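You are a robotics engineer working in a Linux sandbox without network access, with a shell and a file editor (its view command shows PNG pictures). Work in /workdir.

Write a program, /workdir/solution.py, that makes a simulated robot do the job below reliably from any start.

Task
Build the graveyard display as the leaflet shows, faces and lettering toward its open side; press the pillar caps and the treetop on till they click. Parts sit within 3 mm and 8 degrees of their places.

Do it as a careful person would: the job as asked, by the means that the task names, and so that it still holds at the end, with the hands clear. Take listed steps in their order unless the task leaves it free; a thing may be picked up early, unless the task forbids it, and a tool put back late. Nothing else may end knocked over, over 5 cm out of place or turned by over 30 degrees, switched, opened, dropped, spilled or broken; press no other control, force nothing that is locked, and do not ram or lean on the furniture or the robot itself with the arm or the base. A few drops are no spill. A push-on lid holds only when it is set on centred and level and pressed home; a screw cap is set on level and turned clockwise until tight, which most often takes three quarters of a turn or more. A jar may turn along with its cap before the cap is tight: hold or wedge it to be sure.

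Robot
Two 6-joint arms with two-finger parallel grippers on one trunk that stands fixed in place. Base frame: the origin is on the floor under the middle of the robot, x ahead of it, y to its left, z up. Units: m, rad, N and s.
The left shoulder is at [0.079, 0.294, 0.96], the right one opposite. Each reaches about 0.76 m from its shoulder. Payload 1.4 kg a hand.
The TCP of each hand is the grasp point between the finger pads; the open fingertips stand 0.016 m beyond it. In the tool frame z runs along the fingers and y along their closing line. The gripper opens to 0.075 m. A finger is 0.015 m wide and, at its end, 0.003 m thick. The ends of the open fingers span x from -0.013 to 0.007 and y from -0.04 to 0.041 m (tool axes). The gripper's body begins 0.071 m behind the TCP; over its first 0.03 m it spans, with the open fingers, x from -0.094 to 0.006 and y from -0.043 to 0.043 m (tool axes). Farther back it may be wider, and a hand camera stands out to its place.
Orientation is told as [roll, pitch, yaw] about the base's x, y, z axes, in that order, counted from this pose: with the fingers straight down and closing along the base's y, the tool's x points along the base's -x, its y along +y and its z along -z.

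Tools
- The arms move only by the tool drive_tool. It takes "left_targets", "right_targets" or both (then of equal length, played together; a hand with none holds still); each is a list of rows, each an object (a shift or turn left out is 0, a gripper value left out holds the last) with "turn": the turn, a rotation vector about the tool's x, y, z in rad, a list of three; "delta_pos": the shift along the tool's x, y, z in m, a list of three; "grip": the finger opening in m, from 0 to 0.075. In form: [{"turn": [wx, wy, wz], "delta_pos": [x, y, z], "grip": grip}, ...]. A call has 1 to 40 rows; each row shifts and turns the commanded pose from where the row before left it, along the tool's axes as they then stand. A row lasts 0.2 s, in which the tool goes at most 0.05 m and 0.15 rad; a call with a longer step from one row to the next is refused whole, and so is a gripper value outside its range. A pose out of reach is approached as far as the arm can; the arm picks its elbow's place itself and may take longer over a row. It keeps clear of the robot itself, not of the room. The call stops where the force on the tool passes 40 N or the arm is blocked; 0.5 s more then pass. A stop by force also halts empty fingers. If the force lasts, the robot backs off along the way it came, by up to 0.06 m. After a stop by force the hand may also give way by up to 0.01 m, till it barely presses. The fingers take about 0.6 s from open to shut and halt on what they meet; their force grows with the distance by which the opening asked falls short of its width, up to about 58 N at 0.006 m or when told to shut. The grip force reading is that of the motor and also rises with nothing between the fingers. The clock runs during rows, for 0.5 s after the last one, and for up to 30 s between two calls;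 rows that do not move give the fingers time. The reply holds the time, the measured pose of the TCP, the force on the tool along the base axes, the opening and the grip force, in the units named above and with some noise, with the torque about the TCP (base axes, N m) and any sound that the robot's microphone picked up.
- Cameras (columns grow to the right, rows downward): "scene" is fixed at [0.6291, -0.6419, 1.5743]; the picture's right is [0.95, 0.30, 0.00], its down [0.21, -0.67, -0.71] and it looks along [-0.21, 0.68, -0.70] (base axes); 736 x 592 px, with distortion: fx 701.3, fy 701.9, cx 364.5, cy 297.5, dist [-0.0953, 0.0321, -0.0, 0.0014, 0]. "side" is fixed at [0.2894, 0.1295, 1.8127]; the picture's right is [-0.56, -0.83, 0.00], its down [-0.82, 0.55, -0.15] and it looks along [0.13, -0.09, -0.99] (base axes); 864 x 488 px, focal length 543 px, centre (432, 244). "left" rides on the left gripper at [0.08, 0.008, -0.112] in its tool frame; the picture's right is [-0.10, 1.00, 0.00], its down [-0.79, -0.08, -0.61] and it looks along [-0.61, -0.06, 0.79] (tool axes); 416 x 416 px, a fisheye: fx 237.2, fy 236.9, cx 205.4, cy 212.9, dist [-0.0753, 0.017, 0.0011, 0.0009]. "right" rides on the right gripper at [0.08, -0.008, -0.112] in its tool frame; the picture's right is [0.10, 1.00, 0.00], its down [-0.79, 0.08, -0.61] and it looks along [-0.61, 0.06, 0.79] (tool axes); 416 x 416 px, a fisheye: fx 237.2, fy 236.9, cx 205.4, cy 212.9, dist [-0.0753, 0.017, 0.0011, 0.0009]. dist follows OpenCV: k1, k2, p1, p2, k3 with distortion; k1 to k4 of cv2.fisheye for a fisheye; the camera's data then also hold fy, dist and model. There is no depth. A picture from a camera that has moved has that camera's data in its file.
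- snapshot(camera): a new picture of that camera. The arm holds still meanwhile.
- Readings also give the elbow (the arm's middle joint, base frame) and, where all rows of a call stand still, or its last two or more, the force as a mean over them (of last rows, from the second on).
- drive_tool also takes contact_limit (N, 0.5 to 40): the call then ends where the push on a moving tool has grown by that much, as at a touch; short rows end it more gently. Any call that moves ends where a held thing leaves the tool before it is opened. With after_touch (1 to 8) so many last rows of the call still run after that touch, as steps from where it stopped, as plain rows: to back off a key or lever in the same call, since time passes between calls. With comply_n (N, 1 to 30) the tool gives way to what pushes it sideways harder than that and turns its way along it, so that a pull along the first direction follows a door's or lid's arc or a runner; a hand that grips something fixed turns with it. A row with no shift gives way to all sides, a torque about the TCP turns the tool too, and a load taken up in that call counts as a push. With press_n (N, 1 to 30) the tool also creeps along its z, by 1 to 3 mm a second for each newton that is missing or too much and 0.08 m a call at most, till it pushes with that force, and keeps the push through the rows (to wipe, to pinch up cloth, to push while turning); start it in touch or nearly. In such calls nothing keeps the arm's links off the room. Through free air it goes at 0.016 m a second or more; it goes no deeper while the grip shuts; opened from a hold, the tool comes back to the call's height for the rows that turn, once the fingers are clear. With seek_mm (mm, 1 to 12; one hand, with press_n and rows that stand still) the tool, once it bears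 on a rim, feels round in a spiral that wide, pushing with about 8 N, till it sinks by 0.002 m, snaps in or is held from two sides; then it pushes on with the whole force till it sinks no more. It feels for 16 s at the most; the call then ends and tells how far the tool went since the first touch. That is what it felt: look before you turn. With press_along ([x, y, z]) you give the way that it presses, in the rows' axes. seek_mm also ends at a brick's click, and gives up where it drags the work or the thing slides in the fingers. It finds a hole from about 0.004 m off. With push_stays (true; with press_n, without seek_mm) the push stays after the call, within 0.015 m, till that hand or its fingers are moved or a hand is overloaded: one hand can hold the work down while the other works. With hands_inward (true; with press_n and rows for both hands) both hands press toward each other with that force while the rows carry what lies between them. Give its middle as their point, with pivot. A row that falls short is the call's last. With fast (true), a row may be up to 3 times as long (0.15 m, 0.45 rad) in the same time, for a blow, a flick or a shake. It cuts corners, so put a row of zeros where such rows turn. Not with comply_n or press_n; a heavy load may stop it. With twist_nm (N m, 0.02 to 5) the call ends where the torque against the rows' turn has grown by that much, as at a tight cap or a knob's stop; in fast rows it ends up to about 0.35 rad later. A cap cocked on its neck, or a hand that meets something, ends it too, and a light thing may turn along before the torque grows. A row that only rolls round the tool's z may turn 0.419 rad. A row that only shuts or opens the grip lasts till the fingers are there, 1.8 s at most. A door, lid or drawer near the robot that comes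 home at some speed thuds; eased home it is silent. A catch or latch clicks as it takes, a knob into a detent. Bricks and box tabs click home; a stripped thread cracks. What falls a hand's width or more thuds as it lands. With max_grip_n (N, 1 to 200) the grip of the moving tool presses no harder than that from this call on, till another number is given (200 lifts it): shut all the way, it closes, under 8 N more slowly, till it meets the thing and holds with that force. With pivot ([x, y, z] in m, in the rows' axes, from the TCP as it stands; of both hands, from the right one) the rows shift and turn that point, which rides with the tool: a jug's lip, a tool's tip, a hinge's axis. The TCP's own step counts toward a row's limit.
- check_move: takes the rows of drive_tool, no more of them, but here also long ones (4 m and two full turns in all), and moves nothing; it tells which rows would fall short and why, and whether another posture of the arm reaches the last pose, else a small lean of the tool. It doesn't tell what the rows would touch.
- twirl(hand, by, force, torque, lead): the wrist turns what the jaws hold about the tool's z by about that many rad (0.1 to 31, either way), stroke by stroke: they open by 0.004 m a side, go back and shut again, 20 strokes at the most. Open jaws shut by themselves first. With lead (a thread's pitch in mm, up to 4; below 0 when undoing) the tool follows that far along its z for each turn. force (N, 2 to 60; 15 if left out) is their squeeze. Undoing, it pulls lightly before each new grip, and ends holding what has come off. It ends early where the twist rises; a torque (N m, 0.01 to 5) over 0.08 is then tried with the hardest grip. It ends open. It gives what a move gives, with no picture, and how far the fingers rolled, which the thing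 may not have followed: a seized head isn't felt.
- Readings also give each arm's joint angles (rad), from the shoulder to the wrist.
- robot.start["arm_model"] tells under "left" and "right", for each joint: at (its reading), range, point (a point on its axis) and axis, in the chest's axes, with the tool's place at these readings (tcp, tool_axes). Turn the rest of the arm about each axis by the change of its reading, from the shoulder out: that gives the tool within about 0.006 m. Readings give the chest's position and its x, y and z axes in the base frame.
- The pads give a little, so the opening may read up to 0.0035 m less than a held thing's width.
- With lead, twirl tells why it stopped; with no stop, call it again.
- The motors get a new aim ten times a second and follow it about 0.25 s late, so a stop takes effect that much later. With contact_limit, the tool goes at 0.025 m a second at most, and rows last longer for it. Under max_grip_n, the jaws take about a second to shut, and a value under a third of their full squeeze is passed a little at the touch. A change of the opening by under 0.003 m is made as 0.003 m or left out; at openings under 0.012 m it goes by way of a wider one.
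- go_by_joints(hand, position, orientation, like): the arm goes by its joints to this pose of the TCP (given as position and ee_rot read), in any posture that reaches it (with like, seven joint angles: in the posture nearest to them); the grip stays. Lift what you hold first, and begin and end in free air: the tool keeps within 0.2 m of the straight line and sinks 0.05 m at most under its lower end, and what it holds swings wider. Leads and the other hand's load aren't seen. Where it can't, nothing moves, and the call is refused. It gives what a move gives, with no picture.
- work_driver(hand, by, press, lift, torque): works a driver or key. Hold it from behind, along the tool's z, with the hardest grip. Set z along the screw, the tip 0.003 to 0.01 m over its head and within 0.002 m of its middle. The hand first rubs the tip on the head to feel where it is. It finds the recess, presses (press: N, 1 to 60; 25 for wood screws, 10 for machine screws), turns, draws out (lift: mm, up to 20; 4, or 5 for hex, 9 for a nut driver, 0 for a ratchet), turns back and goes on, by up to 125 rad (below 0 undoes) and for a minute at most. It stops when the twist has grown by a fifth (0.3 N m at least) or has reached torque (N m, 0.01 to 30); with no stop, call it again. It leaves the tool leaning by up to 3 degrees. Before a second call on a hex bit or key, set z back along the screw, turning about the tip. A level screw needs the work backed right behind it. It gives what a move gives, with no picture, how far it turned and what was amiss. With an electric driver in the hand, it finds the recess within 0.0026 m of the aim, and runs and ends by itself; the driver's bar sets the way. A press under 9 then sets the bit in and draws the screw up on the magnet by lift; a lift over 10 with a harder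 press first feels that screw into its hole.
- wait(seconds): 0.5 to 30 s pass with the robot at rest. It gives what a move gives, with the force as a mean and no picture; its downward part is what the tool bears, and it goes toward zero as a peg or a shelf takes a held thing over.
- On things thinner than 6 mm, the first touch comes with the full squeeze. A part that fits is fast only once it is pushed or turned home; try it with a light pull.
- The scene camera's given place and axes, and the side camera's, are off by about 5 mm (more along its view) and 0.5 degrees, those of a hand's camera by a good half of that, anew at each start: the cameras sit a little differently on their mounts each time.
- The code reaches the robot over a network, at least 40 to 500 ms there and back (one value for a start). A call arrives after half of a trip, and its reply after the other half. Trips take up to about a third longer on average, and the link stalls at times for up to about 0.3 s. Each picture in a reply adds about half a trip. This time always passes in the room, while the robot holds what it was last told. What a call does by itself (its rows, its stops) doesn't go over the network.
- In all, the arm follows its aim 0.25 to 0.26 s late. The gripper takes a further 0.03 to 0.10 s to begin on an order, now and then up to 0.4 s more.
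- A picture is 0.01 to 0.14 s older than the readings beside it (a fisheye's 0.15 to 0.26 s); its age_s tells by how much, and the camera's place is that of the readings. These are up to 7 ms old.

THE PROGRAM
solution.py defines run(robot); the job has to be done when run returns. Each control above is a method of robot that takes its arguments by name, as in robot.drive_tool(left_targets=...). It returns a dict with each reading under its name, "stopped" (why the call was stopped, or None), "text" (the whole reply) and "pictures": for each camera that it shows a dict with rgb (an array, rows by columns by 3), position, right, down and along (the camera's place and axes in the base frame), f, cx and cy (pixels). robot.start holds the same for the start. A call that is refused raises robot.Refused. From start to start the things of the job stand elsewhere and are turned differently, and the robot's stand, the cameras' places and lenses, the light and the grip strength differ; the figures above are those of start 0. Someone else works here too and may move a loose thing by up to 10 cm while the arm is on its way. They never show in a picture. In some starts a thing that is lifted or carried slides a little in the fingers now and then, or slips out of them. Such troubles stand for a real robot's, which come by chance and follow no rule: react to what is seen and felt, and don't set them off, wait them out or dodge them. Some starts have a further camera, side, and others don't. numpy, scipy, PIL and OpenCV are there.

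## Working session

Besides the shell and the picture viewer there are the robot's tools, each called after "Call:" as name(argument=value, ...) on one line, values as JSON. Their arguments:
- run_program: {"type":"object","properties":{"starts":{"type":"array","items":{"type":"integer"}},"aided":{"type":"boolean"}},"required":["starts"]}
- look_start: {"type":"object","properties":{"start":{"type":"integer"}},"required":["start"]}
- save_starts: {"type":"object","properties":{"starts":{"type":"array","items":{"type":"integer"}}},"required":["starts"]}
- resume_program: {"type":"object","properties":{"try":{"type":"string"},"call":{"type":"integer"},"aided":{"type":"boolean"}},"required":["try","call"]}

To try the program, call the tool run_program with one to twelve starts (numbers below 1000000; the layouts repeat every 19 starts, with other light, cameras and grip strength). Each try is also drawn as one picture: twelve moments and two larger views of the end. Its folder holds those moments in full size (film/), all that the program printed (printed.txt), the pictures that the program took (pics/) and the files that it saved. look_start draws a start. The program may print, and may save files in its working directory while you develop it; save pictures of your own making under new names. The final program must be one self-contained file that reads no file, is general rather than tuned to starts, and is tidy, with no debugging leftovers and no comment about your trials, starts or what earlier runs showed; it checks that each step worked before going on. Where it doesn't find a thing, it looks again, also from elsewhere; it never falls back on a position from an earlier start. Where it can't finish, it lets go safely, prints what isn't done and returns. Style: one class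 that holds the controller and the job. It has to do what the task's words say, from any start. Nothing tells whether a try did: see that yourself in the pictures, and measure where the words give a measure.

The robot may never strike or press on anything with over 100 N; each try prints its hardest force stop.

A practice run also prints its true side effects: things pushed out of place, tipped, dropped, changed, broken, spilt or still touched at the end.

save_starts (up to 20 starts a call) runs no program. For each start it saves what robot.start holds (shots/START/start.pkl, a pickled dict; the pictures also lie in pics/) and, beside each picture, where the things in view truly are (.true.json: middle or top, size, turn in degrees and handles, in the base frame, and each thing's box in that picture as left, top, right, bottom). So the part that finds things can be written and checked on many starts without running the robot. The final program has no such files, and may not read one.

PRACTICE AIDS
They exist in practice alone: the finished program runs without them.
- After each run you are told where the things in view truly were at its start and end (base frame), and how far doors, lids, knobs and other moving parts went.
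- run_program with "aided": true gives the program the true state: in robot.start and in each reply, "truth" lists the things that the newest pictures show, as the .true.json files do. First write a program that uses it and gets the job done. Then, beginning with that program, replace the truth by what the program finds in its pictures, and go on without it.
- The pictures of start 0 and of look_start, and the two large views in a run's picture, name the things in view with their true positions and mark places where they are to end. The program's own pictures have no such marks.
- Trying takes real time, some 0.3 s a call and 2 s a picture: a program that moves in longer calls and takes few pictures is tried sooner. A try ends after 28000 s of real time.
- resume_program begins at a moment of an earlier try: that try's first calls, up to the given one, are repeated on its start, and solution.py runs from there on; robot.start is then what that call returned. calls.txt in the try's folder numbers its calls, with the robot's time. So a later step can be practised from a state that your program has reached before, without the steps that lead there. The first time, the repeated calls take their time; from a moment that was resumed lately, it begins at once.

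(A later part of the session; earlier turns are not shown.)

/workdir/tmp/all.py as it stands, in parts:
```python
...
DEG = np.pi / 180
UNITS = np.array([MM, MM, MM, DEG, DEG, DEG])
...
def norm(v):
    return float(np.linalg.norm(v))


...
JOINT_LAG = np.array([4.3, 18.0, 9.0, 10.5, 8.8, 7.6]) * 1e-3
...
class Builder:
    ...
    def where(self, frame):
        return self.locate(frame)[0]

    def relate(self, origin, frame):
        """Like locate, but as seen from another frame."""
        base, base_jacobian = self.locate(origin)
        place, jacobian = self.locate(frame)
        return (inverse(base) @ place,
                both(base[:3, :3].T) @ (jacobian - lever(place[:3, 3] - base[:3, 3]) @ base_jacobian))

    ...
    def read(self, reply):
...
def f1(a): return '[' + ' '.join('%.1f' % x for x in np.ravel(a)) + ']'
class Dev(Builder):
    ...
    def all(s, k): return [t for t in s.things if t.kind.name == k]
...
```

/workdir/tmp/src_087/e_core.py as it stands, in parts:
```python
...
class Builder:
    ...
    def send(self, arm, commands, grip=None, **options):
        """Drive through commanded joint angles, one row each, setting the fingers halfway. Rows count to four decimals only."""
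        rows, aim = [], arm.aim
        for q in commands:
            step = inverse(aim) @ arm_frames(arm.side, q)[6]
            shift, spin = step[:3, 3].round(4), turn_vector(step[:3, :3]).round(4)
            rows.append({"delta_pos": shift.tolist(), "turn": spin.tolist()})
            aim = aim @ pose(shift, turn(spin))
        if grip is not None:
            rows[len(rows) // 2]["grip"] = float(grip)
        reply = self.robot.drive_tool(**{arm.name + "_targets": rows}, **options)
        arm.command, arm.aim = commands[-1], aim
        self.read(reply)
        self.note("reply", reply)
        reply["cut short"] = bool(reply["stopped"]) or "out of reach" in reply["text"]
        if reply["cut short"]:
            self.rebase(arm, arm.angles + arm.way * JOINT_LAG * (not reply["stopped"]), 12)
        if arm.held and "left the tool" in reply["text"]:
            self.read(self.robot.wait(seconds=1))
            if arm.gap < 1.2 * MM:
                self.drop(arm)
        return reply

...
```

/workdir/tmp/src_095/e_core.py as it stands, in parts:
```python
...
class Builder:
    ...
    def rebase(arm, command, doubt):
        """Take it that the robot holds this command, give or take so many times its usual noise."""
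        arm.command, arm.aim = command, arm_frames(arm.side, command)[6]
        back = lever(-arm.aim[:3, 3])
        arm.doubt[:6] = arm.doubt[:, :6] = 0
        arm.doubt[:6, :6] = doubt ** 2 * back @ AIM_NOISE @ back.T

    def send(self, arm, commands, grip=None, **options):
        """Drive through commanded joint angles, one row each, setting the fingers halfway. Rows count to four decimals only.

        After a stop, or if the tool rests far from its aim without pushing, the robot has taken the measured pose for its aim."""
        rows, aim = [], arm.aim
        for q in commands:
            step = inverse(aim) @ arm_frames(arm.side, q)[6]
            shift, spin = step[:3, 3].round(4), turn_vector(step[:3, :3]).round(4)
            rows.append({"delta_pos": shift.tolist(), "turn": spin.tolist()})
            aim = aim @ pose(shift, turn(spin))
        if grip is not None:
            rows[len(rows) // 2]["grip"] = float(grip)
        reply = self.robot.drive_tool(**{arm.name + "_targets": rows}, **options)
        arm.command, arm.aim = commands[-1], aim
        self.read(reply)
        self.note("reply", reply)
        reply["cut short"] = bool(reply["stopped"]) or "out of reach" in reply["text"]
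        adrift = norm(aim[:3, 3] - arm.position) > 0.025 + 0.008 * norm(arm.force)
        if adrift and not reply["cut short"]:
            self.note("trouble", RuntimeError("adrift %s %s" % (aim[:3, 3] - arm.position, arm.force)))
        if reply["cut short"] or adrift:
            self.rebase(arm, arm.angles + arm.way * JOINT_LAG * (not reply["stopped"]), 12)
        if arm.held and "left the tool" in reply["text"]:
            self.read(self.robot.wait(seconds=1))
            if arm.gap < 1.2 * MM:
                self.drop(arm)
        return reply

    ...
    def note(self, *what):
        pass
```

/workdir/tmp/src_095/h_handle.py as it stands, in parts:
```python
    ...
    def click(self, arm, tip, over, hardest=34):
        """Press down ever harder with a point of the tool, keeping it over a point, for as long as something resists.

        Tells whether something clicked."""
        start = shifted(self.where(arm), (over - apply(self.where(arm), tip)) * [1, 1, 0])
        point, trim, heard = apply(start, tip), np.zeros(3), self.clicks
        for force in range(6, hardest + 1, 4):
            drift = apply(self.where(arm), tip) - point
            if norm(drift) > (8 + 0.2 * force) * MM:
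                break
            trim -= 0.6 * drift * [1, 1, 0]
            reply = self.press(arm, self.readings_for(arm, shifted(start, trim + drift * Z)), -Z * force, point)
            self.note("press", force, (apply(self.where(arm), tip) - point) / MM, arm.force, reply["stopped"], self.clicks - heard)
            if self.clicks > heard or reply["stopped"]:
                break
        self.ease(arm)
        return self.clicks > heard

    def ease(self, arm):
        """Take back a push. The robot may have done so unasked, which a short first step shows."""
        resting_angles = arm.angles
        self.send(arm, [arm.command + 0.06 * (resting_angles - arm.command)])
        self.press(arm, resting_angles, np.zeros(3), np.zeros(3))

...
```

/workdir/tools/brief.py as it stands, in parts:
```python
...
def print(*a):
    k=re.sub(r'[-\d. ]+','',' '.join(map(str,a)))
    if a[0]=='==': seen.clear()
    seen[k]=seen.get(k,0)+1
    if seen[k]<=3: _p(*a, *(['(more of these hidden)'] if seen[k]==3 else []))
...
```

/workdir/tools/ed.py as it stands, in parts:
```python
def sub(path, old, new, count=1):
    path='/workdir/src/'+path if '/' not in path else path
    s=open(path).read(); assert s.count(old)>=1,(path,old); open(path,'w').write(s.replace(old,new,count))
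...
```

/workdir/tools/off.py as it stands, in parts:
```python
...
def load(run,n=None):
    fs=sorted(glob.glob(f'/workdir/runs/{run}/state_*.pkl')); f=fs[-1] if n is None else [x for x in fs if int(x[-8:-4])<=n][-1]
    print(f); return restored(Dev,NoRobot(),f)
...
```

```bash
cd /workdir && PYTHONPATH=tools python - <<'E'
from ed import *
sub('src/e_core.py','''        adrift = norm(aim[:3, 3] - arm.position) > 0.025 + 0.008 * norm(arm.force)
        if adrift and not reply["cut short"]:
            self.note("trouble", RuntimeError("adrift %s %s" % (aim[:3, 3] - arm.position, arm.force)))
        if reply["cut short"] or adrift:
''','''        if reply["cut short"]:
''')
sub('src/e_core.py','''        After a stop, or if the tool rests far from its aim without pushing, the robot has taken the measured pose for its aim."""''','''        After a stop the robot has taken the measured pose for its aim."""''')
sub('src/h_handle.py','''            if self.clicks > heard or reply["stopped"]:
                break
        self.ease(arm)
''','''            self.check_push(arm)
            if self.clicks > heard or reply["stopped"]:
                break
        self.ease(arm)
''')
sub('src/h_handle.py','''    def ease(self, arm):
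        """Take back a push. The robot may have done so unasked, which a short first step shows."""
        resting_angles = arm.angles
        self.send(arm, [arm.command + 0.06 * (resting_angles - arm.command)])
''','''    def check_push(self, arm):
        """If the tool rests far from its aim and hardly pushes, the robot has taken the measured pose for its aim unasked."""
        self.note("push", float(norm(arm.aim[:3, 3] - arm.position) * 1e3), float(norm(arm.force)))
        if norm(arm.aim[:3, 3] - arm.position) > 0.025 + 0.01 * norm(arm.force):
            self.rebase(arm, arm.angles + arm.way * JOINT_LAG, 12)

    def ease(self, arm):
        """Take back a push. The robot may have done so already, which a short first step shows."""
        resting_angles = arm.angles
        self.send(arm, [arm.command + 0.06 * (resting_angles - arm.command)])
        self.check_push(arm)
''')
E
grep -n " press " runs/095*/printed.txt runs/087*/printed.txt | sed 's/  */ /g' | awk '{gsub(/[\[\]]/,""); if ($3>=14 && $9<0.5*$3) print}' | cut -c1-170; tools/lines.sh 095_start378 299 400 120 | grep -v "plinth q\|hover" | head -50
```

```text
runs/087_start1035/printed.txt:722:718 press 30 -0.8 -1.7 -1.7 1.6 -1.4 2.1 stopped in row 5 (left hand): the arm was blocked; the commanded pose is now the measured one 
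runs/087_start1071/printed.txt:872:825 press 26 0.4 0.9 -1.7 -2.4 -0.8 3.2 stopped in row 4 (right hand): the arm was blocked; the commanded pose is now the measured one 
299 ghost q0.10 s1.2 b0.70 
299 PLACED ghost [0.1 0.0 0.1 -0.4 0.7 -1.0] True
299 PLAN t790 cpu69 trunk [597.4 -138.1] right cost 1.6 to trunk tilts 40 40 w14 z54 lean False
302 trunk q0.21 s4.9 b0.70 
302 TROUBLE there is no room for the hand
303 PLAN t805 cpu69 trunk [601.3 -140.1] right cost 2.2 to trunk tilts 39 50 w14 z54 lean False
305 trunk q0.14 s1.1 b0.60 
307 landed [-0.9 -0.5 -1.1 -0.0 0.0 -0.1] [-1.9 -0.5 1.2]
308 grip 12.4 of 14.0, 60.3 N
310 trunk q0.17 s0.9 b1.00 held [39.0 -0.0 37.8]
312 trunk q0.16 s0.8 b1.00 held [39.9 0.1 37.2]
315 trunk q0.15 s0.8 b1.00 held [40.4 0.1 36.5]
318 try [2.2 1.7 -0.2] aside [0.0 0.0] F 2.0
322 try [1.1 2.1 -0.3] aside [0.0 0.5] F 2.9
326 try [1.8 2.4 -0.2] aside [0.2 1.0] F 2.1
330 try [0.5 1.1 -0.5] aside [-0.5 -1.5] F 2.9
334 try [1.7 1.4 -0.3] aside [-0.2 -1.5] F 3.3
338 trunk q0.14 s0.6 b1.00 held [40.2 0.1 36.4]
341 try [-0.2 3.9 -0.6] aside [0.0 1.5] F 2.9
345 try [0.1 3.2 -0.6] aside [-0.5 0.8] F 1.7
349 try [2.1 1.0 -0.5] aside [-0.5 -1.8] F 3.0
353 try [0.6 -0.9 -0.4] aside [-0.8 -3.5] F 2.0
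357 try [1.5 3.9 -0.8] aside [-1.0 1.0] F 3.2
361 trunk q0.15 s0.6 b1.00 held [40.3 0.2 36.1]
364 try [1.0 -1.8 -0.2] aside [-1.0 -5.2] F 2.0
368 try [1.5 7.2 -1.2] aside [1.2 6.0] F 3.2
372 try [-0.2 3.8 -0.2] aside [-2.3 -0.2] F 1.8
376 try [0.4 -3.3 -0.5] aside [-2.0 -6.0] F 2.9
380 try [4.3 7.9 -0.0] aside [2.8 4.8] F 2.5
381 TROUBLE the trunk does not go in
382 PLAN t956 cpu72 aside trunk [479.2 161.9] right cost 0.6 to [417.9 -128.4] tilts 52 52 w13 z54 lean False
384 trunk q0.20 s0.5 b1.00 held [40.5 0.3 35.9]
388 trunk q0.17 s2.4 b0.69 
390 stand q0.10 s2.6 b0.53 
392 rack q0.31 s1.4 b0.23 
392 stand q0.13 s2.3 b0.60 
395 stand q0.08 s1.6 b0.77 
395 SIZED trunk 3 views 5 was 0 1@-148 c726 | 176@173 c4318?
395 PLAN t995 cpu75 trunk [412.9 -127.1] left cost 1.1 to trunk tilts 30 30 w14 z40 lean False
398 trunk q0.17 s1.0 b0.82 
400 landed [-1.2 1.2 0.0 0.3 -0.1 0.2] [-1.8 1.1 0.5]
```

```bash
cd /workdir && cat > tmp/t407.py <<'E'
exec(open('/workdir/tools/off.py').read())
os.chdir('/workdir/tmp/out')
run='095_start378'
for n in (36,139,299,303):
    s=load(run,n); t=s.all('trunk')[0]; W=s.where(t); J=s.relate(s.stand,t)[1]
    print(f1(W[:3,3]*1e3),'up',f1(W[:2,2]/DEG),'parent',t.parent and t.parent.kind.name,'sd',f1(np.sqrt(np.diag(s.covariance[t.slot,t.slot]))/UNITS),'rel stand',f1(s.relate(s.stand,t)[0][:3,3]*1e3),f1(np.sqrt(np.diag(J@s.covariance@J.T))/UNITS))
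E
python tmp/t407.py; grep -n "trunk" runs/095_start378/printed.txt | sed 's/  */ /g' | head -12 | cut -c1-150; grep -n "def find_again" -A28 src/f_find.py | cut -c1-170; python tools/pic.py 095_start378 302 305 310 315 full
```

```text
/workdir/runs/095_start378/state_0036.pkl
[597.7 -138.0 744.0] up [0.0 0.0] parent stand sd [0.4 0.4 1.0 1.5 1.5 1.0] rel stand [61.8 0.0 4.0] [0.4 0.4 1.0 1.5 1.5 1.0]
/workdir/runs/095_start378/state_0139.pkl
[597.6 -138.2 744.0] up [0.0 0.0] parent stand sd [0.4 0.4 1.0 1.5 1.5 1.0] rel stand [61.8 0.0 4.0] [0.4 0.4 1.0 1.5 1.5 1.0]
/workdir/runs/095_start378/state_0299.pkl
[597.4 -138.1 744.0] up [0.0 0.0] parent stand sd [0.4 0.4 1.0 1.5 1.5 1.0] rel stand [61.8 0.0 4.0] [0.4 0.4 1.0 1.5 1.5 1.0]
/workdir/runs/095_start378/state_0302.pkl
[601.3 -140.1 744.1] up [8.7 -6.9] parent stand sd [5.7 5.3 2.2 2.4 2.4 9.0] rel stand [63.8 3.9 4.1] [5.7 5.3 2.2 2.4 2.4 9.0]
6:4 FOUND trunk [601.2 -136.5 744.0] up [0.0 0.0 1.0] yaw -87 [104.8 132.4 128.4] 
288:299 PLAN t790 cpu69 trunk [597.4 -138.1] right cost 1.6 to trunk tilts 40 40 w14 z54 lean False
289:302 trunk q0.21 s4.9 b0.70 
292:303 PLAN t805 cpu69 trunk [601.3 -140.1] right cost 2.2 to trunk tilts 39 50 w14 z54 lean False
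293:305 trunk q0.14 s1.1 b0.60 
296:310 trunk q0.17 s0.9 b1.00 held [39.0 -0.0 37.8]
298:312 trunk q0.16 s0.8 b1.00 held [39.9 0.1 37.2]
301:315 trunk q0.15 s0.8 b1.00 held [40.4 0.1 36.5]
314:338 trunk q0.14 s0.6 b1.00 held [40.2 0.1 36.4]
327:361 trunk q0.15 s0.6 b1.00 held [40.3 0.2 36.1]
338:381 TROUBLE the trunk does not go in
339:Setback: the trunk does not go in.
397:    def find_again(self, view, thing, slack):
398-        """Track a thing that the view must show, unless something is in the way."""
399-        if thing.lost or not (self.screened(view, thing) or self.track(view, thing, slack)):
400-            self.mirages.append((thing.kind, apply(self.where(thing), thing.shape.middle)))
401-            self.lose(thing)
402-            raise RuntimeError(f"the {thing.kind.name} is not where it was")
403-
203 203
```

View /workdir/tmp/a.png

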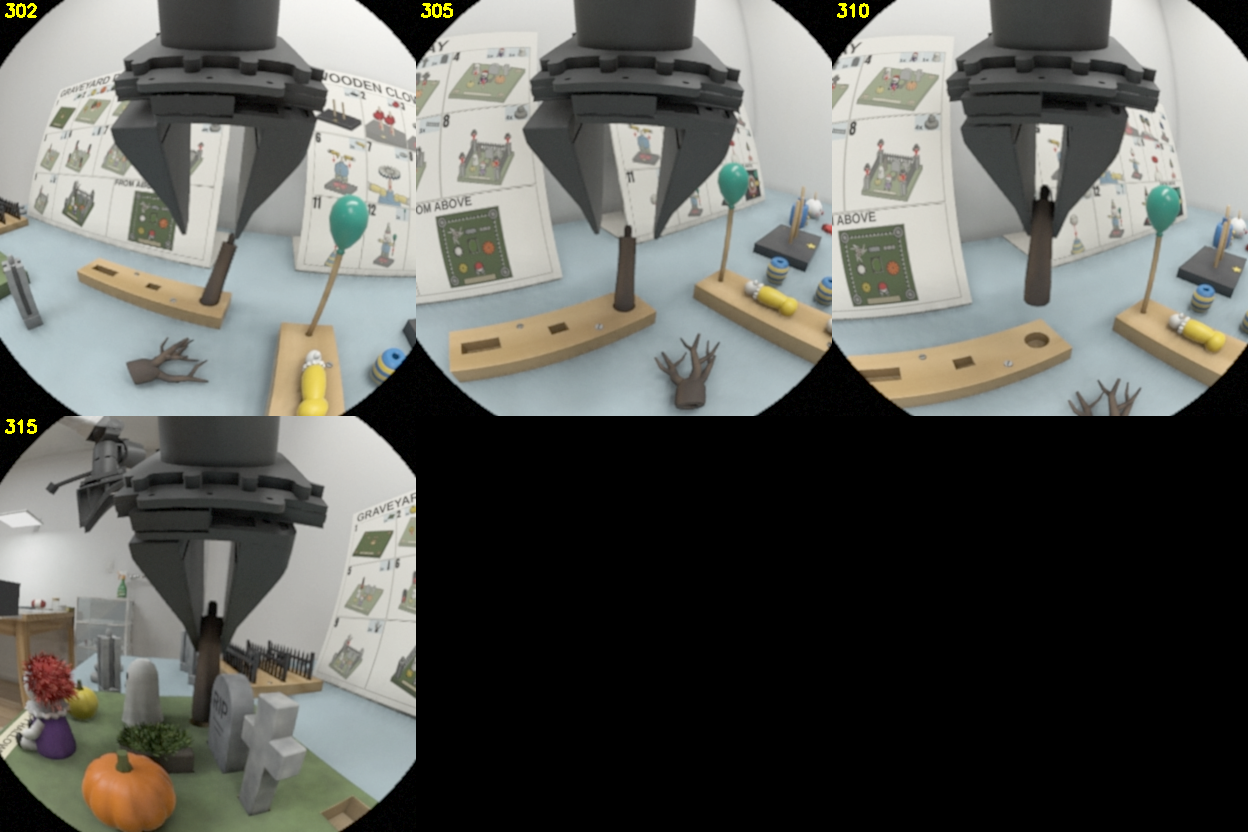

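```bash
cd /workdir && cat tools/final.py && python tools/final.py && python -c "import ast;ast.parse(open('solution.py').read())" && wc -l solution.py && grep -n "note\|truth\|pickle\|open(" solution.py | head -20
```

```text
import glob,re,ast,sys
s=open('/workdir/src/_head.txt').read()+''.join(open(f).read() for f in sorted(glob.glob('/workdir/src/[a-z]_*.py')))
def cut(old,new=''):
    global s
    assert s.count(old)==1,(old,s.count(old)); s=s.replace(old,new)
cut("""
    def note(self, *what):
        pass
"""); cut('from collections import Counter\n')
s=re.sub(r'\n *self\.note\(.*','',s)
cut("    copy.faces, copy.palette, copy.box = faces, palette, box\n")
cut("found.copy, found.backing = copy, 1.0","found.backing = 1.0")
cut("""            arm.force = np.array(reply.get(name + "mean force") or reply[name + "ft_force"])\n""")
cut("""paints=np.array(paints), low=low, high=high,
                  frame=frame, corners=corners,""","""paints=np.array(paints), frame=frame,
                  corners=corners,""")
ast.parse(s); out=sys.argv[1] if len(sys.argv)>1 else '/workdir/solution.py'
open(out,'w').write(s); print(s.count('\n'),'lines; longest',max(map(len,s.split('\n'))))
3209 lines; longest 144
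3209 solution.py
```

```bash
cd /workdir && grep -n "check_push" -r src | head; sed -n "$(grep -n 'def check_push' src/h_handle.py | cut -d: -f1),+40p" src/h_handle.py; cat tools/dry.py | head -60
```

```text
src/h_handle.py:379:            self.check_push(arm)
src/h_handle.py:385:    def check_push(self, arm):
src/h_handle.py:395:        self.check_push(arm)
    def check_push(self, arm):
        """If the tool rests far from its aim and hardly pushes, the robot has taken the measured pose for its aim unasked."""
        self.note("push", float(norm(arm.aim[:3, 3] - arm.position) * 1e3), float(norm(arm.force)))
        if norm(arm.aim[:3, 3] - arm.position) > 0.025 + 0.01 * norm(arm.force):
            self.rebase(arm, arm.angles + arm.way * JOINT_LAG, 12)

    def ease(self, arm):
        """Take back a push. The robot may have done so already, which a short first step shows."""
        resting_angles = arm.angles
        self.send(arm, [arm.command + 0.06 * (resting_angles - arm.command)])
        self.check_push(arm)
        self.press(arm, resting_angles, np.zeros(3), np.zeros(3))

    def place(self, thing, seat, move):
        """Put the held thing into a seat, let go and see how it stands."""
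        arm, base = move.arm, getattr(self, seat.base)
        self.insert(thing, seat, move)
        self.release(arm, move.width + OPENING)
        loose = seat.clicks and not thing.fast
        place = inverse(self.where(base)) @ pose(self.seat_pose(seat)[:3, 3] + Z * 3 * MM * loose, rot_z(yaw_of(thing.place)))
        self.reset(thing, base, place, (0.7, 0.7, 2, 2, 2, 3) if loose else (0.3, 0.3, 0.3, 1, 1, 2))
        view = self.snapshot(arm)
        self.watch_plinth(view)
        expected, known = thing.place, self.covariance.copy()
        if not (self.track(view, thing, (3, 3, 5, 6, 6, 6)) and self.sits(thing, seat)):
            thing.place, self.covariance, self.doubtful = expected, known, True
        self.note("placed", thing, seat, not self.doubtful)
        if seat.base == "plinth":
            self.seated[seat.name] = thing

    def sits(self, thing, seat):
        """Whether a part is in its seat; one that is yet to be pressed on may still stand higher."""
        place, goal = self.where(thing), self.seat_pose(seat)
        step = (place[:3, 3] - goal[:3, 3]) / MM
        spin = wrap(yaw_of(place) - yaw_of(goal), 2 * np.pi / thing.kind.turns)
        if seat.clicks:
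            return thing.fast or norm(step[:2]) < 3 and step[2] < 7
        return (thing.faced and norm(step[:2]) < 2.8 and -7 < step[2] < (1.8 if seat.on else 2.5) and lean_of(place) < 7 * DEG
                and (thing.kind.turns == ROUND or abs(spin) < (5 if thing.kind.name in ("doll", "ghost") else 10) * DEG))

    def carry(self, things, goals=None, seat=None):
exec(open('/workdir/tools/off.py').read())
os.chdir('/workdir/tmp/out')
class Dry(Dev):
    quiet=True
    def follow(s,arm,path,rest=0,free=True,**o):
        arm.angles=arm.command=path[-1]; s.robot.n+=1
        if o.get('grip') is not None: arm.gap=o['grip']
        return {'stopped':None}
    def send(s,arm,commands,grip=None,**o):
        if grip is not None: arm.gap=grip if grip>.003 or not s.width else s.width; arm.gap=arm.gap if grip else s.width; arm.squeeze=20
    width=0
    def pinch(s,thing,move):
        s.width=move.width
        try: Builder.pinch(s,thing,move)
        finally: s.width=0
    def draw_out(s,*a): pass
    def snapshot(s,arm): return None
    def track(s,*a): return True
    def track_held(s,*a): pass
    def screened(s,*a): return False
    def watch_plinth(s,v): return True
    def notice_gaps(s,v): pass
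    def inspect(s,t):
        if t.signs[36]>t.signs[0]+.3 and t.kind.name=='headstone': t.place=t.place@FACE_SPINS[36]
        t.faced=True
    def audit(s): pass
    def size_up(s,t): t.sized=True
    def search(s,t): t.searches+=1
    def keep(s,tag): pass
    def click(s,*a): return True
    def insert(s,thing,seat,move):
        arm=move.arm; goal=s.seat_pose(seat)@pose(rotation=s.seat_pose(seat)[:3,:3].T@(move.tool@inverse(move.held))[:3,:3])@inverse(thing.place)
        s.travel(arm,shifted(goal,Z*(seat.depth+HOVER))); s.check_room(arm,[goal],move.width,[thing]); s.glide(arm,goal); thing.fast=seat.kind.name=='cap'
    def note(s,what,*a):
        if what=='trouble':
            s.log.append((str(a[0]) if type(a[0]) is RuntimeError else __import__('traceback').format_exc(-3))+':'+(s.busy.kind.name if s.busy else ''))
            if len(s.log)>s.stop: raise KeyboardInterrupt
        if what=='plan': s.costs.append((a[1],a[2].cost))
        if what in('plan','trouble','drag','handle','fork') and not s.quiet: Dev.note(s,what,*a)
def dry(run,n=None,quiet=True,stop=8,go=True):
    fs=sorted(glob.glob(f'/workdir/runs/{run}/state_*.pkl')); f=[x for x in fs if int(x[-8:-4])>=25][0] if n is None else [x for x in fs if int(x[-8:-4])<=n][-1]
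    s=restored(Dry,NoRobot(),f); s.quiet,s.log,s.costs,s.stop,s.surveyed=quiet,[],[],stop,True
    for a in s.arms:
        if 'fixed' in run: a.angles=a.command=s.readings_for(a,pose((0.28,0.45*a.side,0.98),hand_turn(0,15*DEG))); a.parked=True
    for t in s.things: t.failures=0 if n is None else t.failures; t.setbacks=0
    if not go: return s
    t0=time.process_time()
    try: s.build()
    except KeyboardInterrupt: print('gave up at',next(x.name for x in SEATS if not s.done(x)))
    print(run,'moves',len(s.costs),'drags',s.drags,'cpu %.0f'%(time.process_time()-t0),dict(Counter(s.log)),[(n,round(float(c))) for n,c in s.costs if c>4],flush=True)
    return s
RUNS={k:f'fixed{k}' for k in range(19)}
def why(s,t,st=None,top=6):
    g=grasp_table(t.kind); st=st or s.source_station(t,g); obs=s.obstacles([t]); names=['beam','furn']+[x.kind.name for x in s.things if x is not t and not x.lost]
    print(t.kind.name,f1(st.place[:3,3]*1e3),'up',f1(st.place[2,:3]),'yaw %.0f'%(yaw_of(st.place)/DEG),'hopeful',np.isfinite(st.costs).sum((1,2)))
    for i,arm in enumerate(s.arms):
        I=np.argwhere(np.isfinite(st.costs[i])); I=I[s.chance.permutation(len(I))[:400]]; rows=[]
        for f,v in I:
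            T=st.place@g.tools[f,v]; P,strain=s.strain(arm,approaches(T[None],st.rise)[:,0]); rows.append((s.room_for(arm,P,g.openings[f,v],obs).min()-9*np.isinf(strain.max()),f,v,T,P,strain))
        rows.sort(key=lambda r:-r[0]); seen=set()
```

```bash
cd /workdir && cp solution.py tmp/final_096.py && rm -rf tmp/src_096 && cp -r src tmp/src_096 && timeout 500 python tools/dry.py 0 7 2>&1 | tail -5; cmp solution.py tmp/final_096.py && python -m pyflakes solution.py 2>&1 | head
```

```text
The graveyard display is built.
fixed0 moves 22 drags 1 cpu 28 {} [('doll', 5), ('treetop', 10)]
The graveyard display is built.
fixed7 moves 29 drags 1 cpu 60 {} [('cross', 10), ('trunk', 11), ('left fence', 6), ('right fence', 6), ('back right cap', 5), ('treetop', 16), ('treetop', 9), ('treetop', 5)]
python3.13: No module named pyflakes
```

Call:
run_program(starts=[384,385,386,387,388,389,390,391,392,393,394,395])

```text
start 384: the program ran to its end; ended at 2446 s after 1074 calls; force stops 0; side effects: none; picture: runs/096_start384/film.png
truly, at the start (base frame, m): display plinth middle [0.52, 0.167, 0.753], turned -92.0 degrees; stone pillar middle [0.385, 0.191, 0.772], turned 154.0 degrees; stone pillar middle [0.327, 0.304, 0.772], turned -155.0 degrees; stone pillar middle [0.44, 0.357, 0.772], turned -11.0 degrees; stone pillar middle [0.617, 0.284, 0.772], turned -142.0 degrees; fence panel middle [0.585, 0.355, 0.766], turned -90.0 degrees; fence panel middle [0.547, 0.355, 0.766], turned -90.0 degrees; fence panel middle [0.509, 0.355, 0.766], turned -90.0 degrees; headstone middle [0.495, 0.009, 0.767], turned 91.0 degrees; stone cross middle [0.55, -0.041, 0.773], turned -90.0 degrees; tree trunk middle [0.55, -0.095, 0.78], turned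 -90.0 degrees; moss mound middle [0.433, -0.12, 0.753], turned -119.0 degrees; orange model pumpkin middle [0.369, -0.081, 0.755], turned 141.0 degrees; yellow model pumpkin middle [0.345, -0.002, 0.752], turned -145.0 degrees; model ghost middle [0.351, 0.15, 0.76], turned -175.0 degrees; tiny doll middle [0.591, 0.04, 0.762], turned -76.0 degrees
truly, at the end (base frame, m): display plinth middle [0.482, 0.192, 0.753], turned -93.0 degrees; stone pillar middle [0.417, 0.263, 0.776], turned -3.0 degrees; stone pillar middle [0.553, 0.256, 0.776], turned -93.0 degrees; stone pillar middle [0.546, 0.12, 0.776], turned -3.0 degrees; stone pillar middle [0.41, 0.127, 0.776], turned 177.0 degrees; fence panel middle [0.477, 0.123, 0.778], turned 177.0 degrees; fence panel middle [0.484, 0.26, 0.778], turned 177.0 degrees; fence panel middle [0.55, 0.187, 0.778], turned 87.0 degrees; headstone middle [0.519, 0.185, 0.771], turned -92.0 degrees; stone cross middle [0.518, 0.148, 0.773], turned -93.0 degrees; tree trunk middle [0.52, 0.225, 0.779], turned -78.0 degrees; moss mound middle [0.486, 0.188, 0.757], turned -93.0 degrees; orange model pumpkin middle [0.474, 0.15, 0.771], turned 6.0 degrees; yellow model pumpkin middle [0.441, 0.23, 0.768], turned 47.0 degrees; model ghost middle [0.482, 0.23, 0.776], turned -93.0 degrees; tiny doll middle [0.433, 0.188, 0.778], turned -91.0 degrees
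Setback: 'types.SimpleNamespace' object has no attribute 'force'.
Setback: 'types.SimpleNamespace' object has no attribute 'force'.
Setback: 'types.SimpleNamespace' object has no attribute 'force'.
Setback: 'types.SimpleNamespace' object has no attribute 'force'.
Setback: the plinth is not where it was.
Setback: 'types.SimpleNamespace' object has no attribute 'force'.
Setback: 'types.SimpleNamespace' object has no attribute 'force'.
Setback: 'types.SimpleNamespace' object has no attribute 'force'.
Setback: 'types.SimpleNamespace' object has no attribute 'force'.
Setback: 'types.SimpleNamespace' object has no attribute 'force'.
Setback: 'types.SimpleNamespace' object has no attribute 'force'.
Setback: 'types.SimpleNamespace' object has no attribute 'force'.
Setback: 'types.SimpleNamespace' object has no attribute 'force'.
Setback: 'types.SimpleNamespace' object has no attribute 'force'.
Setback: 'types.SimpleNamespace' object has no attribute 'force'.
Setback: 'types.SimpleNamespace' object has no attribute 'force'.
Setback: 'types.SimpleNamespace' object has no attribute 'force'.
Setback: 'types.SimpleNamespace' object has no attribute 'force'.
Setback: 'types.SimpleNamespace' object has no attribute 'force'.
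Setback: 'types.SimpleNamespace' object has no attribute 'force'.
Setback: 'types.SimpleNamespace' object has no attribute 'force'.
Setback: 'types.SimpleNamespace' object has no attribute 'force'.
Setback: 'types.SimpleNamespace' object has no attribute 'force'.
Setback: 'types.SimpleNamespace' object has no attribute 'force'.
Setback: 'types.SimpleNamespace' object has no attribute 'force'.
Setback: 'types.SimpleNamespace' object has no attribute 'force'.
Setback: 'types.SimpleNamespace' object has no attribute 'force'.
Setback: 'types.SimpleNamespace' object has no attribute 'force'.
Setback: 'types.SimpleNamespace' object has no attribute 'force'.
Setback: 'types.SimpleNamespace' object has no attribute 'force'.
Setback: 'types.SimpleNamespace' object has no attribute 'force'.
Not done: back left cap, back right cap, front left cap, front right cap, treetop.

start 385: the program ran to its end; ended at 2448 s after 1166 calls; force stops 0; side effects: none; picture: runs/096_start385/film.png
truly, at the start (base frame, m): display plinth middle [0.589, 0.019, 0.753], turned -84.0 degrees; stone pillar middle [0.446, 0.264, 0.772], turned 17.0 degrees; stone pillar middle [0.463, 0.009, 0.772], turned -19.0 degrees; stone pillar middle [0.461, 0.156, 0.772], turned 29.0 degrees; stone pillar middle [0.429, 0.196, 0.772], turned -172.0 degrees; fence panel middle [0.635, 0.205, 0.766], turned -90.0 degrees; fence panel middle [0.597, 0.205, 0.766], turned -90.0 degrees; fence panel middle [0.559, 0.205, 0.766], turned -90.0 degrees; headstone middle [0.712, -0.264, 0.767], turned -148.0 degrees; stone cross middle [0.6, -0.191, 0.773], turned -90.0 degrees; tree trunk middle [0.6, -0.245, 0.78], turned -90.0 degrees; moss mound middle [0.458, -0.101, 0.753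], turned 85.0 degrees; orange model pumpkin middle [0.39, -0.07, 0.755], turned 146.0 degrees; yellow model pumpkin middle [0.485, -0.268, 0.752], turned -168.0 degrees; model ghost middle [0.658, -0.222, 0.76], turned -119.0 degrees; tiny doll middle [0.655, -0.303, 0.762], turned -24.0 degrees
truly, at the end (base frame, m): display plinth middle [0.449, -0.018, 0.753], turned -81.0 degrees; stone pillar middle [0.371, 0.039, 0.776], turned -81.0 degrees; stone pillar middle [0.391, -0.095, 0.776], turned -81.0 degrees; stone pillar middle [0.526, -0.075, 0.776], turned 8.0 degrees; stone pillar middle [0.506, 0.06, 0.776], turned -171.0 degrees; fence panel middle [0.458, -0.085, 0.778], turned 9.0 degrees; fence panel middle [0.437, 0.049, 0.778], turned 9.0 degrees; fence panel middle [0.516, -0.008, 0.778], turned -81.0 degrees; headstone middle [0.487, -0.015, 0.771], turned -82.0 degrees; stone cross middle [0.493, -0.053, 0.773], turned -82.0 degrees; tree trunk middle [0.479, 0.024, 0.779], turned -52.0 degrees; moss mound middle [0.453, -0.022, 0.757], turned 99.0 degrees; orange model pumpkin middle [0.449, -0.059, 0.771], turned -46.0 degrees; yellow model pumpkin middle [0.401, 0.012, 0.768], turned 49.0 degrees; model ghost middle [0.441, 0.02, 0.776], turned -81.0 degrees; tiny doll middle [0.402, -0.031, 0.778], turned -84.0 degrees
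Setback: 'types.SimpleNamespace' object has no attribute 'force'.
Setback: 'types.SimpleNamespace' object has no attribute 'force'.
Setback: 'types.SimpleNamespace' object has no attribute 'force'.
Setback: 'types.SimpleNamespace' object has no attribute 'force'.
Setback: 'types.SimpleNamespace' object has no attribute 'force'.
Setback: 'types.SimpleNamespace' object has no attribute 'force'.
Setback: 'types.SimpleNamespace' object has no attribute 'force'.
Setback: 'types.SimpleNamespace' object has no attribute 'force'.
Setback: 'types.SimpleNamespace' object has no attribute 'force'.
Setback: 'types.SimpleNamespace' object has no attribute 'force'.
Setback: 'types.SimpleNamespace' object has no attribute 'force'.
Setback: 'types.SimpleNamespace' object has no attribute 'force'.
Setback: 'types.SimpleNamespace' object has no attribute 'force'.
Setback: 'types.SimpleNamespace' object has no attribute 'force'.
Setback: 'types.SimpleNamespace' object has no attribute 'force'.
Setback: 'types.SimpleNamespace' object has no attribute 'force'.
Setback: 'types.SimpleNamespace' object has no attribute 'force'.
Setback: 'types.SimpleNamespace' object has no attribute 'force'.
Setback: 'types.SimpleNamespace' object has no attribute 'force'.
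Setback: 'types.SimpleNamespace' object has no attribute 'force'.
Setback: 'types.SimpleNamespace' object has no attribute 'force'.
Setback: 'types.SimpleNamespace' object has no attribute 'force'.
Setback: 'types.SimpleNamespace' object has no attribute 'force'.
Setback: 'types.SimpleNamespace' object has no attribute 'force'.
Setback: 'types.SimpleNamespace' object has no attribute 'force'.
Setback: 'types.SimpleNamespace' object has no attribute 'force'.
Setback: 'types.SimpleNamespace' object has no attribute 'force'.
Setback: 'types.SimpleNamespace' object has no attribute 'force'.
Setback: 'types.SimpleNamespace' object has no attribute 'force'.
Setback: 'types.SimpleNamespace' object has no attribute 'force'.
Setback: 'types.SimpleNamespace' object has no attribute 'force'.
Not done: back left cap, back right cap, front left cap, front right cap, treetop.

start 386: the program ran to its end; ended at 2813 s after 1177 calls; force stops 0; side effects: none; picture: runs/096_start386/film.png
truly, at the start (base frame, m): display plinth middle [0.574, 0.132, 0.753], turned -89.0 degrees; stone pillar middle [0.425, 0.283, 0.772], turned 27.0 degrees; stone pillar middle [0.457, 0.176, 0.772], turned 67.0 degrees; stone pillar middle [0.706, 0.357, 0.772], turned -50.0 degrees; stone pillar middle [0.458, 0.242, 0.772], turned -128.0 degrees; fence panel middle [0.635, 0.305, 0.766], turned -90.0 degrees; fence panel middle [0.597, 0.305, 0.766], turned -90.0 degrees; fence panel middle [0.559, 0.305, 0.766], turned -90.0 degrees; headstone middle [0.645, -0.223, 0.767], turned -15.0 degrees; stone cross middle [0.6, -0.091, 0.773], turned -90.0 degrees; tree trunk middle [0.6, -0.145, 0.78], turned -90.0 degrees; moss mound middle [0.649, -0.002, 0.753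], turned -114.0 degrees; orange model pumpkin middle [0.52, 0.252, 0.755], turned 160.0 degrees; yellow model pumpkin middle [0.476, 0.337, 0.752], turned 94.0 degrees; model ghost middle [0.738, -0.182, 0.76], turned 156.0 degrees; tiny doll middle [0.449, 0.011, 0.762], turned -155.0 degrees
truly, at the end (base frame, m): display plinth middle [0.441, 0.127, 0.753], turned -88.0 degrees; stone pillar middle [0.511, 0.061, 0.776], turned 2.0 degrees; stone pillar middle [0.507, 0.197, 0.776], turned -88.0 degrees; stone pillar middle [0.375, 0.057, 0.776], turned -178.0 degrees; stone pillar middle [0.371, 0.193, 0.776], turned 92.0 degrees; fence panel middle [0.443, 0.059, 0.778], turned 2.0 degrees; fence panel middle [0.438, 0.195, 0.778], turned -178.0 degrees; fence panel middle [0.509, 0.129, 0.778], turned 92.0 degrees; headstone middle [0.479, 0.125, 0.771], turned -88.0 degrees; stone cross middle [0.48, 0.087, 0.773], turned -88.0 degrees; tree trunk middle [0.476, 0.164, 0.779], turned -59.0 degrees; moss mound middle [0.445, 0.124, 0.757], turned 92.0 degrees; orange model pumpkin middle [0.437, 0.085, 0.771], turned 129.0 degrees; yellow model pumpkin middle [0.398, 0.161, 0.768], turned 67.0 degrees; model ghost middle [0.438, 0.164, 0.776], turned -86.0 degrees; tiny doll middle [0.393, 0.12, 0.778], turned -88.0 degrees
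Setback: the fingers do not get to the pillar.
Setback: the fingers did not get the cap.
Setback: 'types.SimpleNamespace' object has no attribute 'force'.
Setback: 'types.SimpleNamespace' object has no attribute 'force'.
Setback: 'types.SimpleNamespace' object has no attribute 'force'.
Setback: 'types.SimpleNamespace' object has no attribute 'force'.
Setback: 'types.SimpleNamespace' object has no attribute 'force'.
Setback: 'types.SimpleNamespace' object has no attribute 'force'.
Setback: 'types.SimpleNamespace' object has no attribute 'force'.
Setback: 'types.SimpleNamespace' object has no attribute 'force'.
Setback: 'types.SimpleNamespace' object has no attribute 'force'.
Setback: 'types.SimpleNamespace' object has no attribute 'force'.
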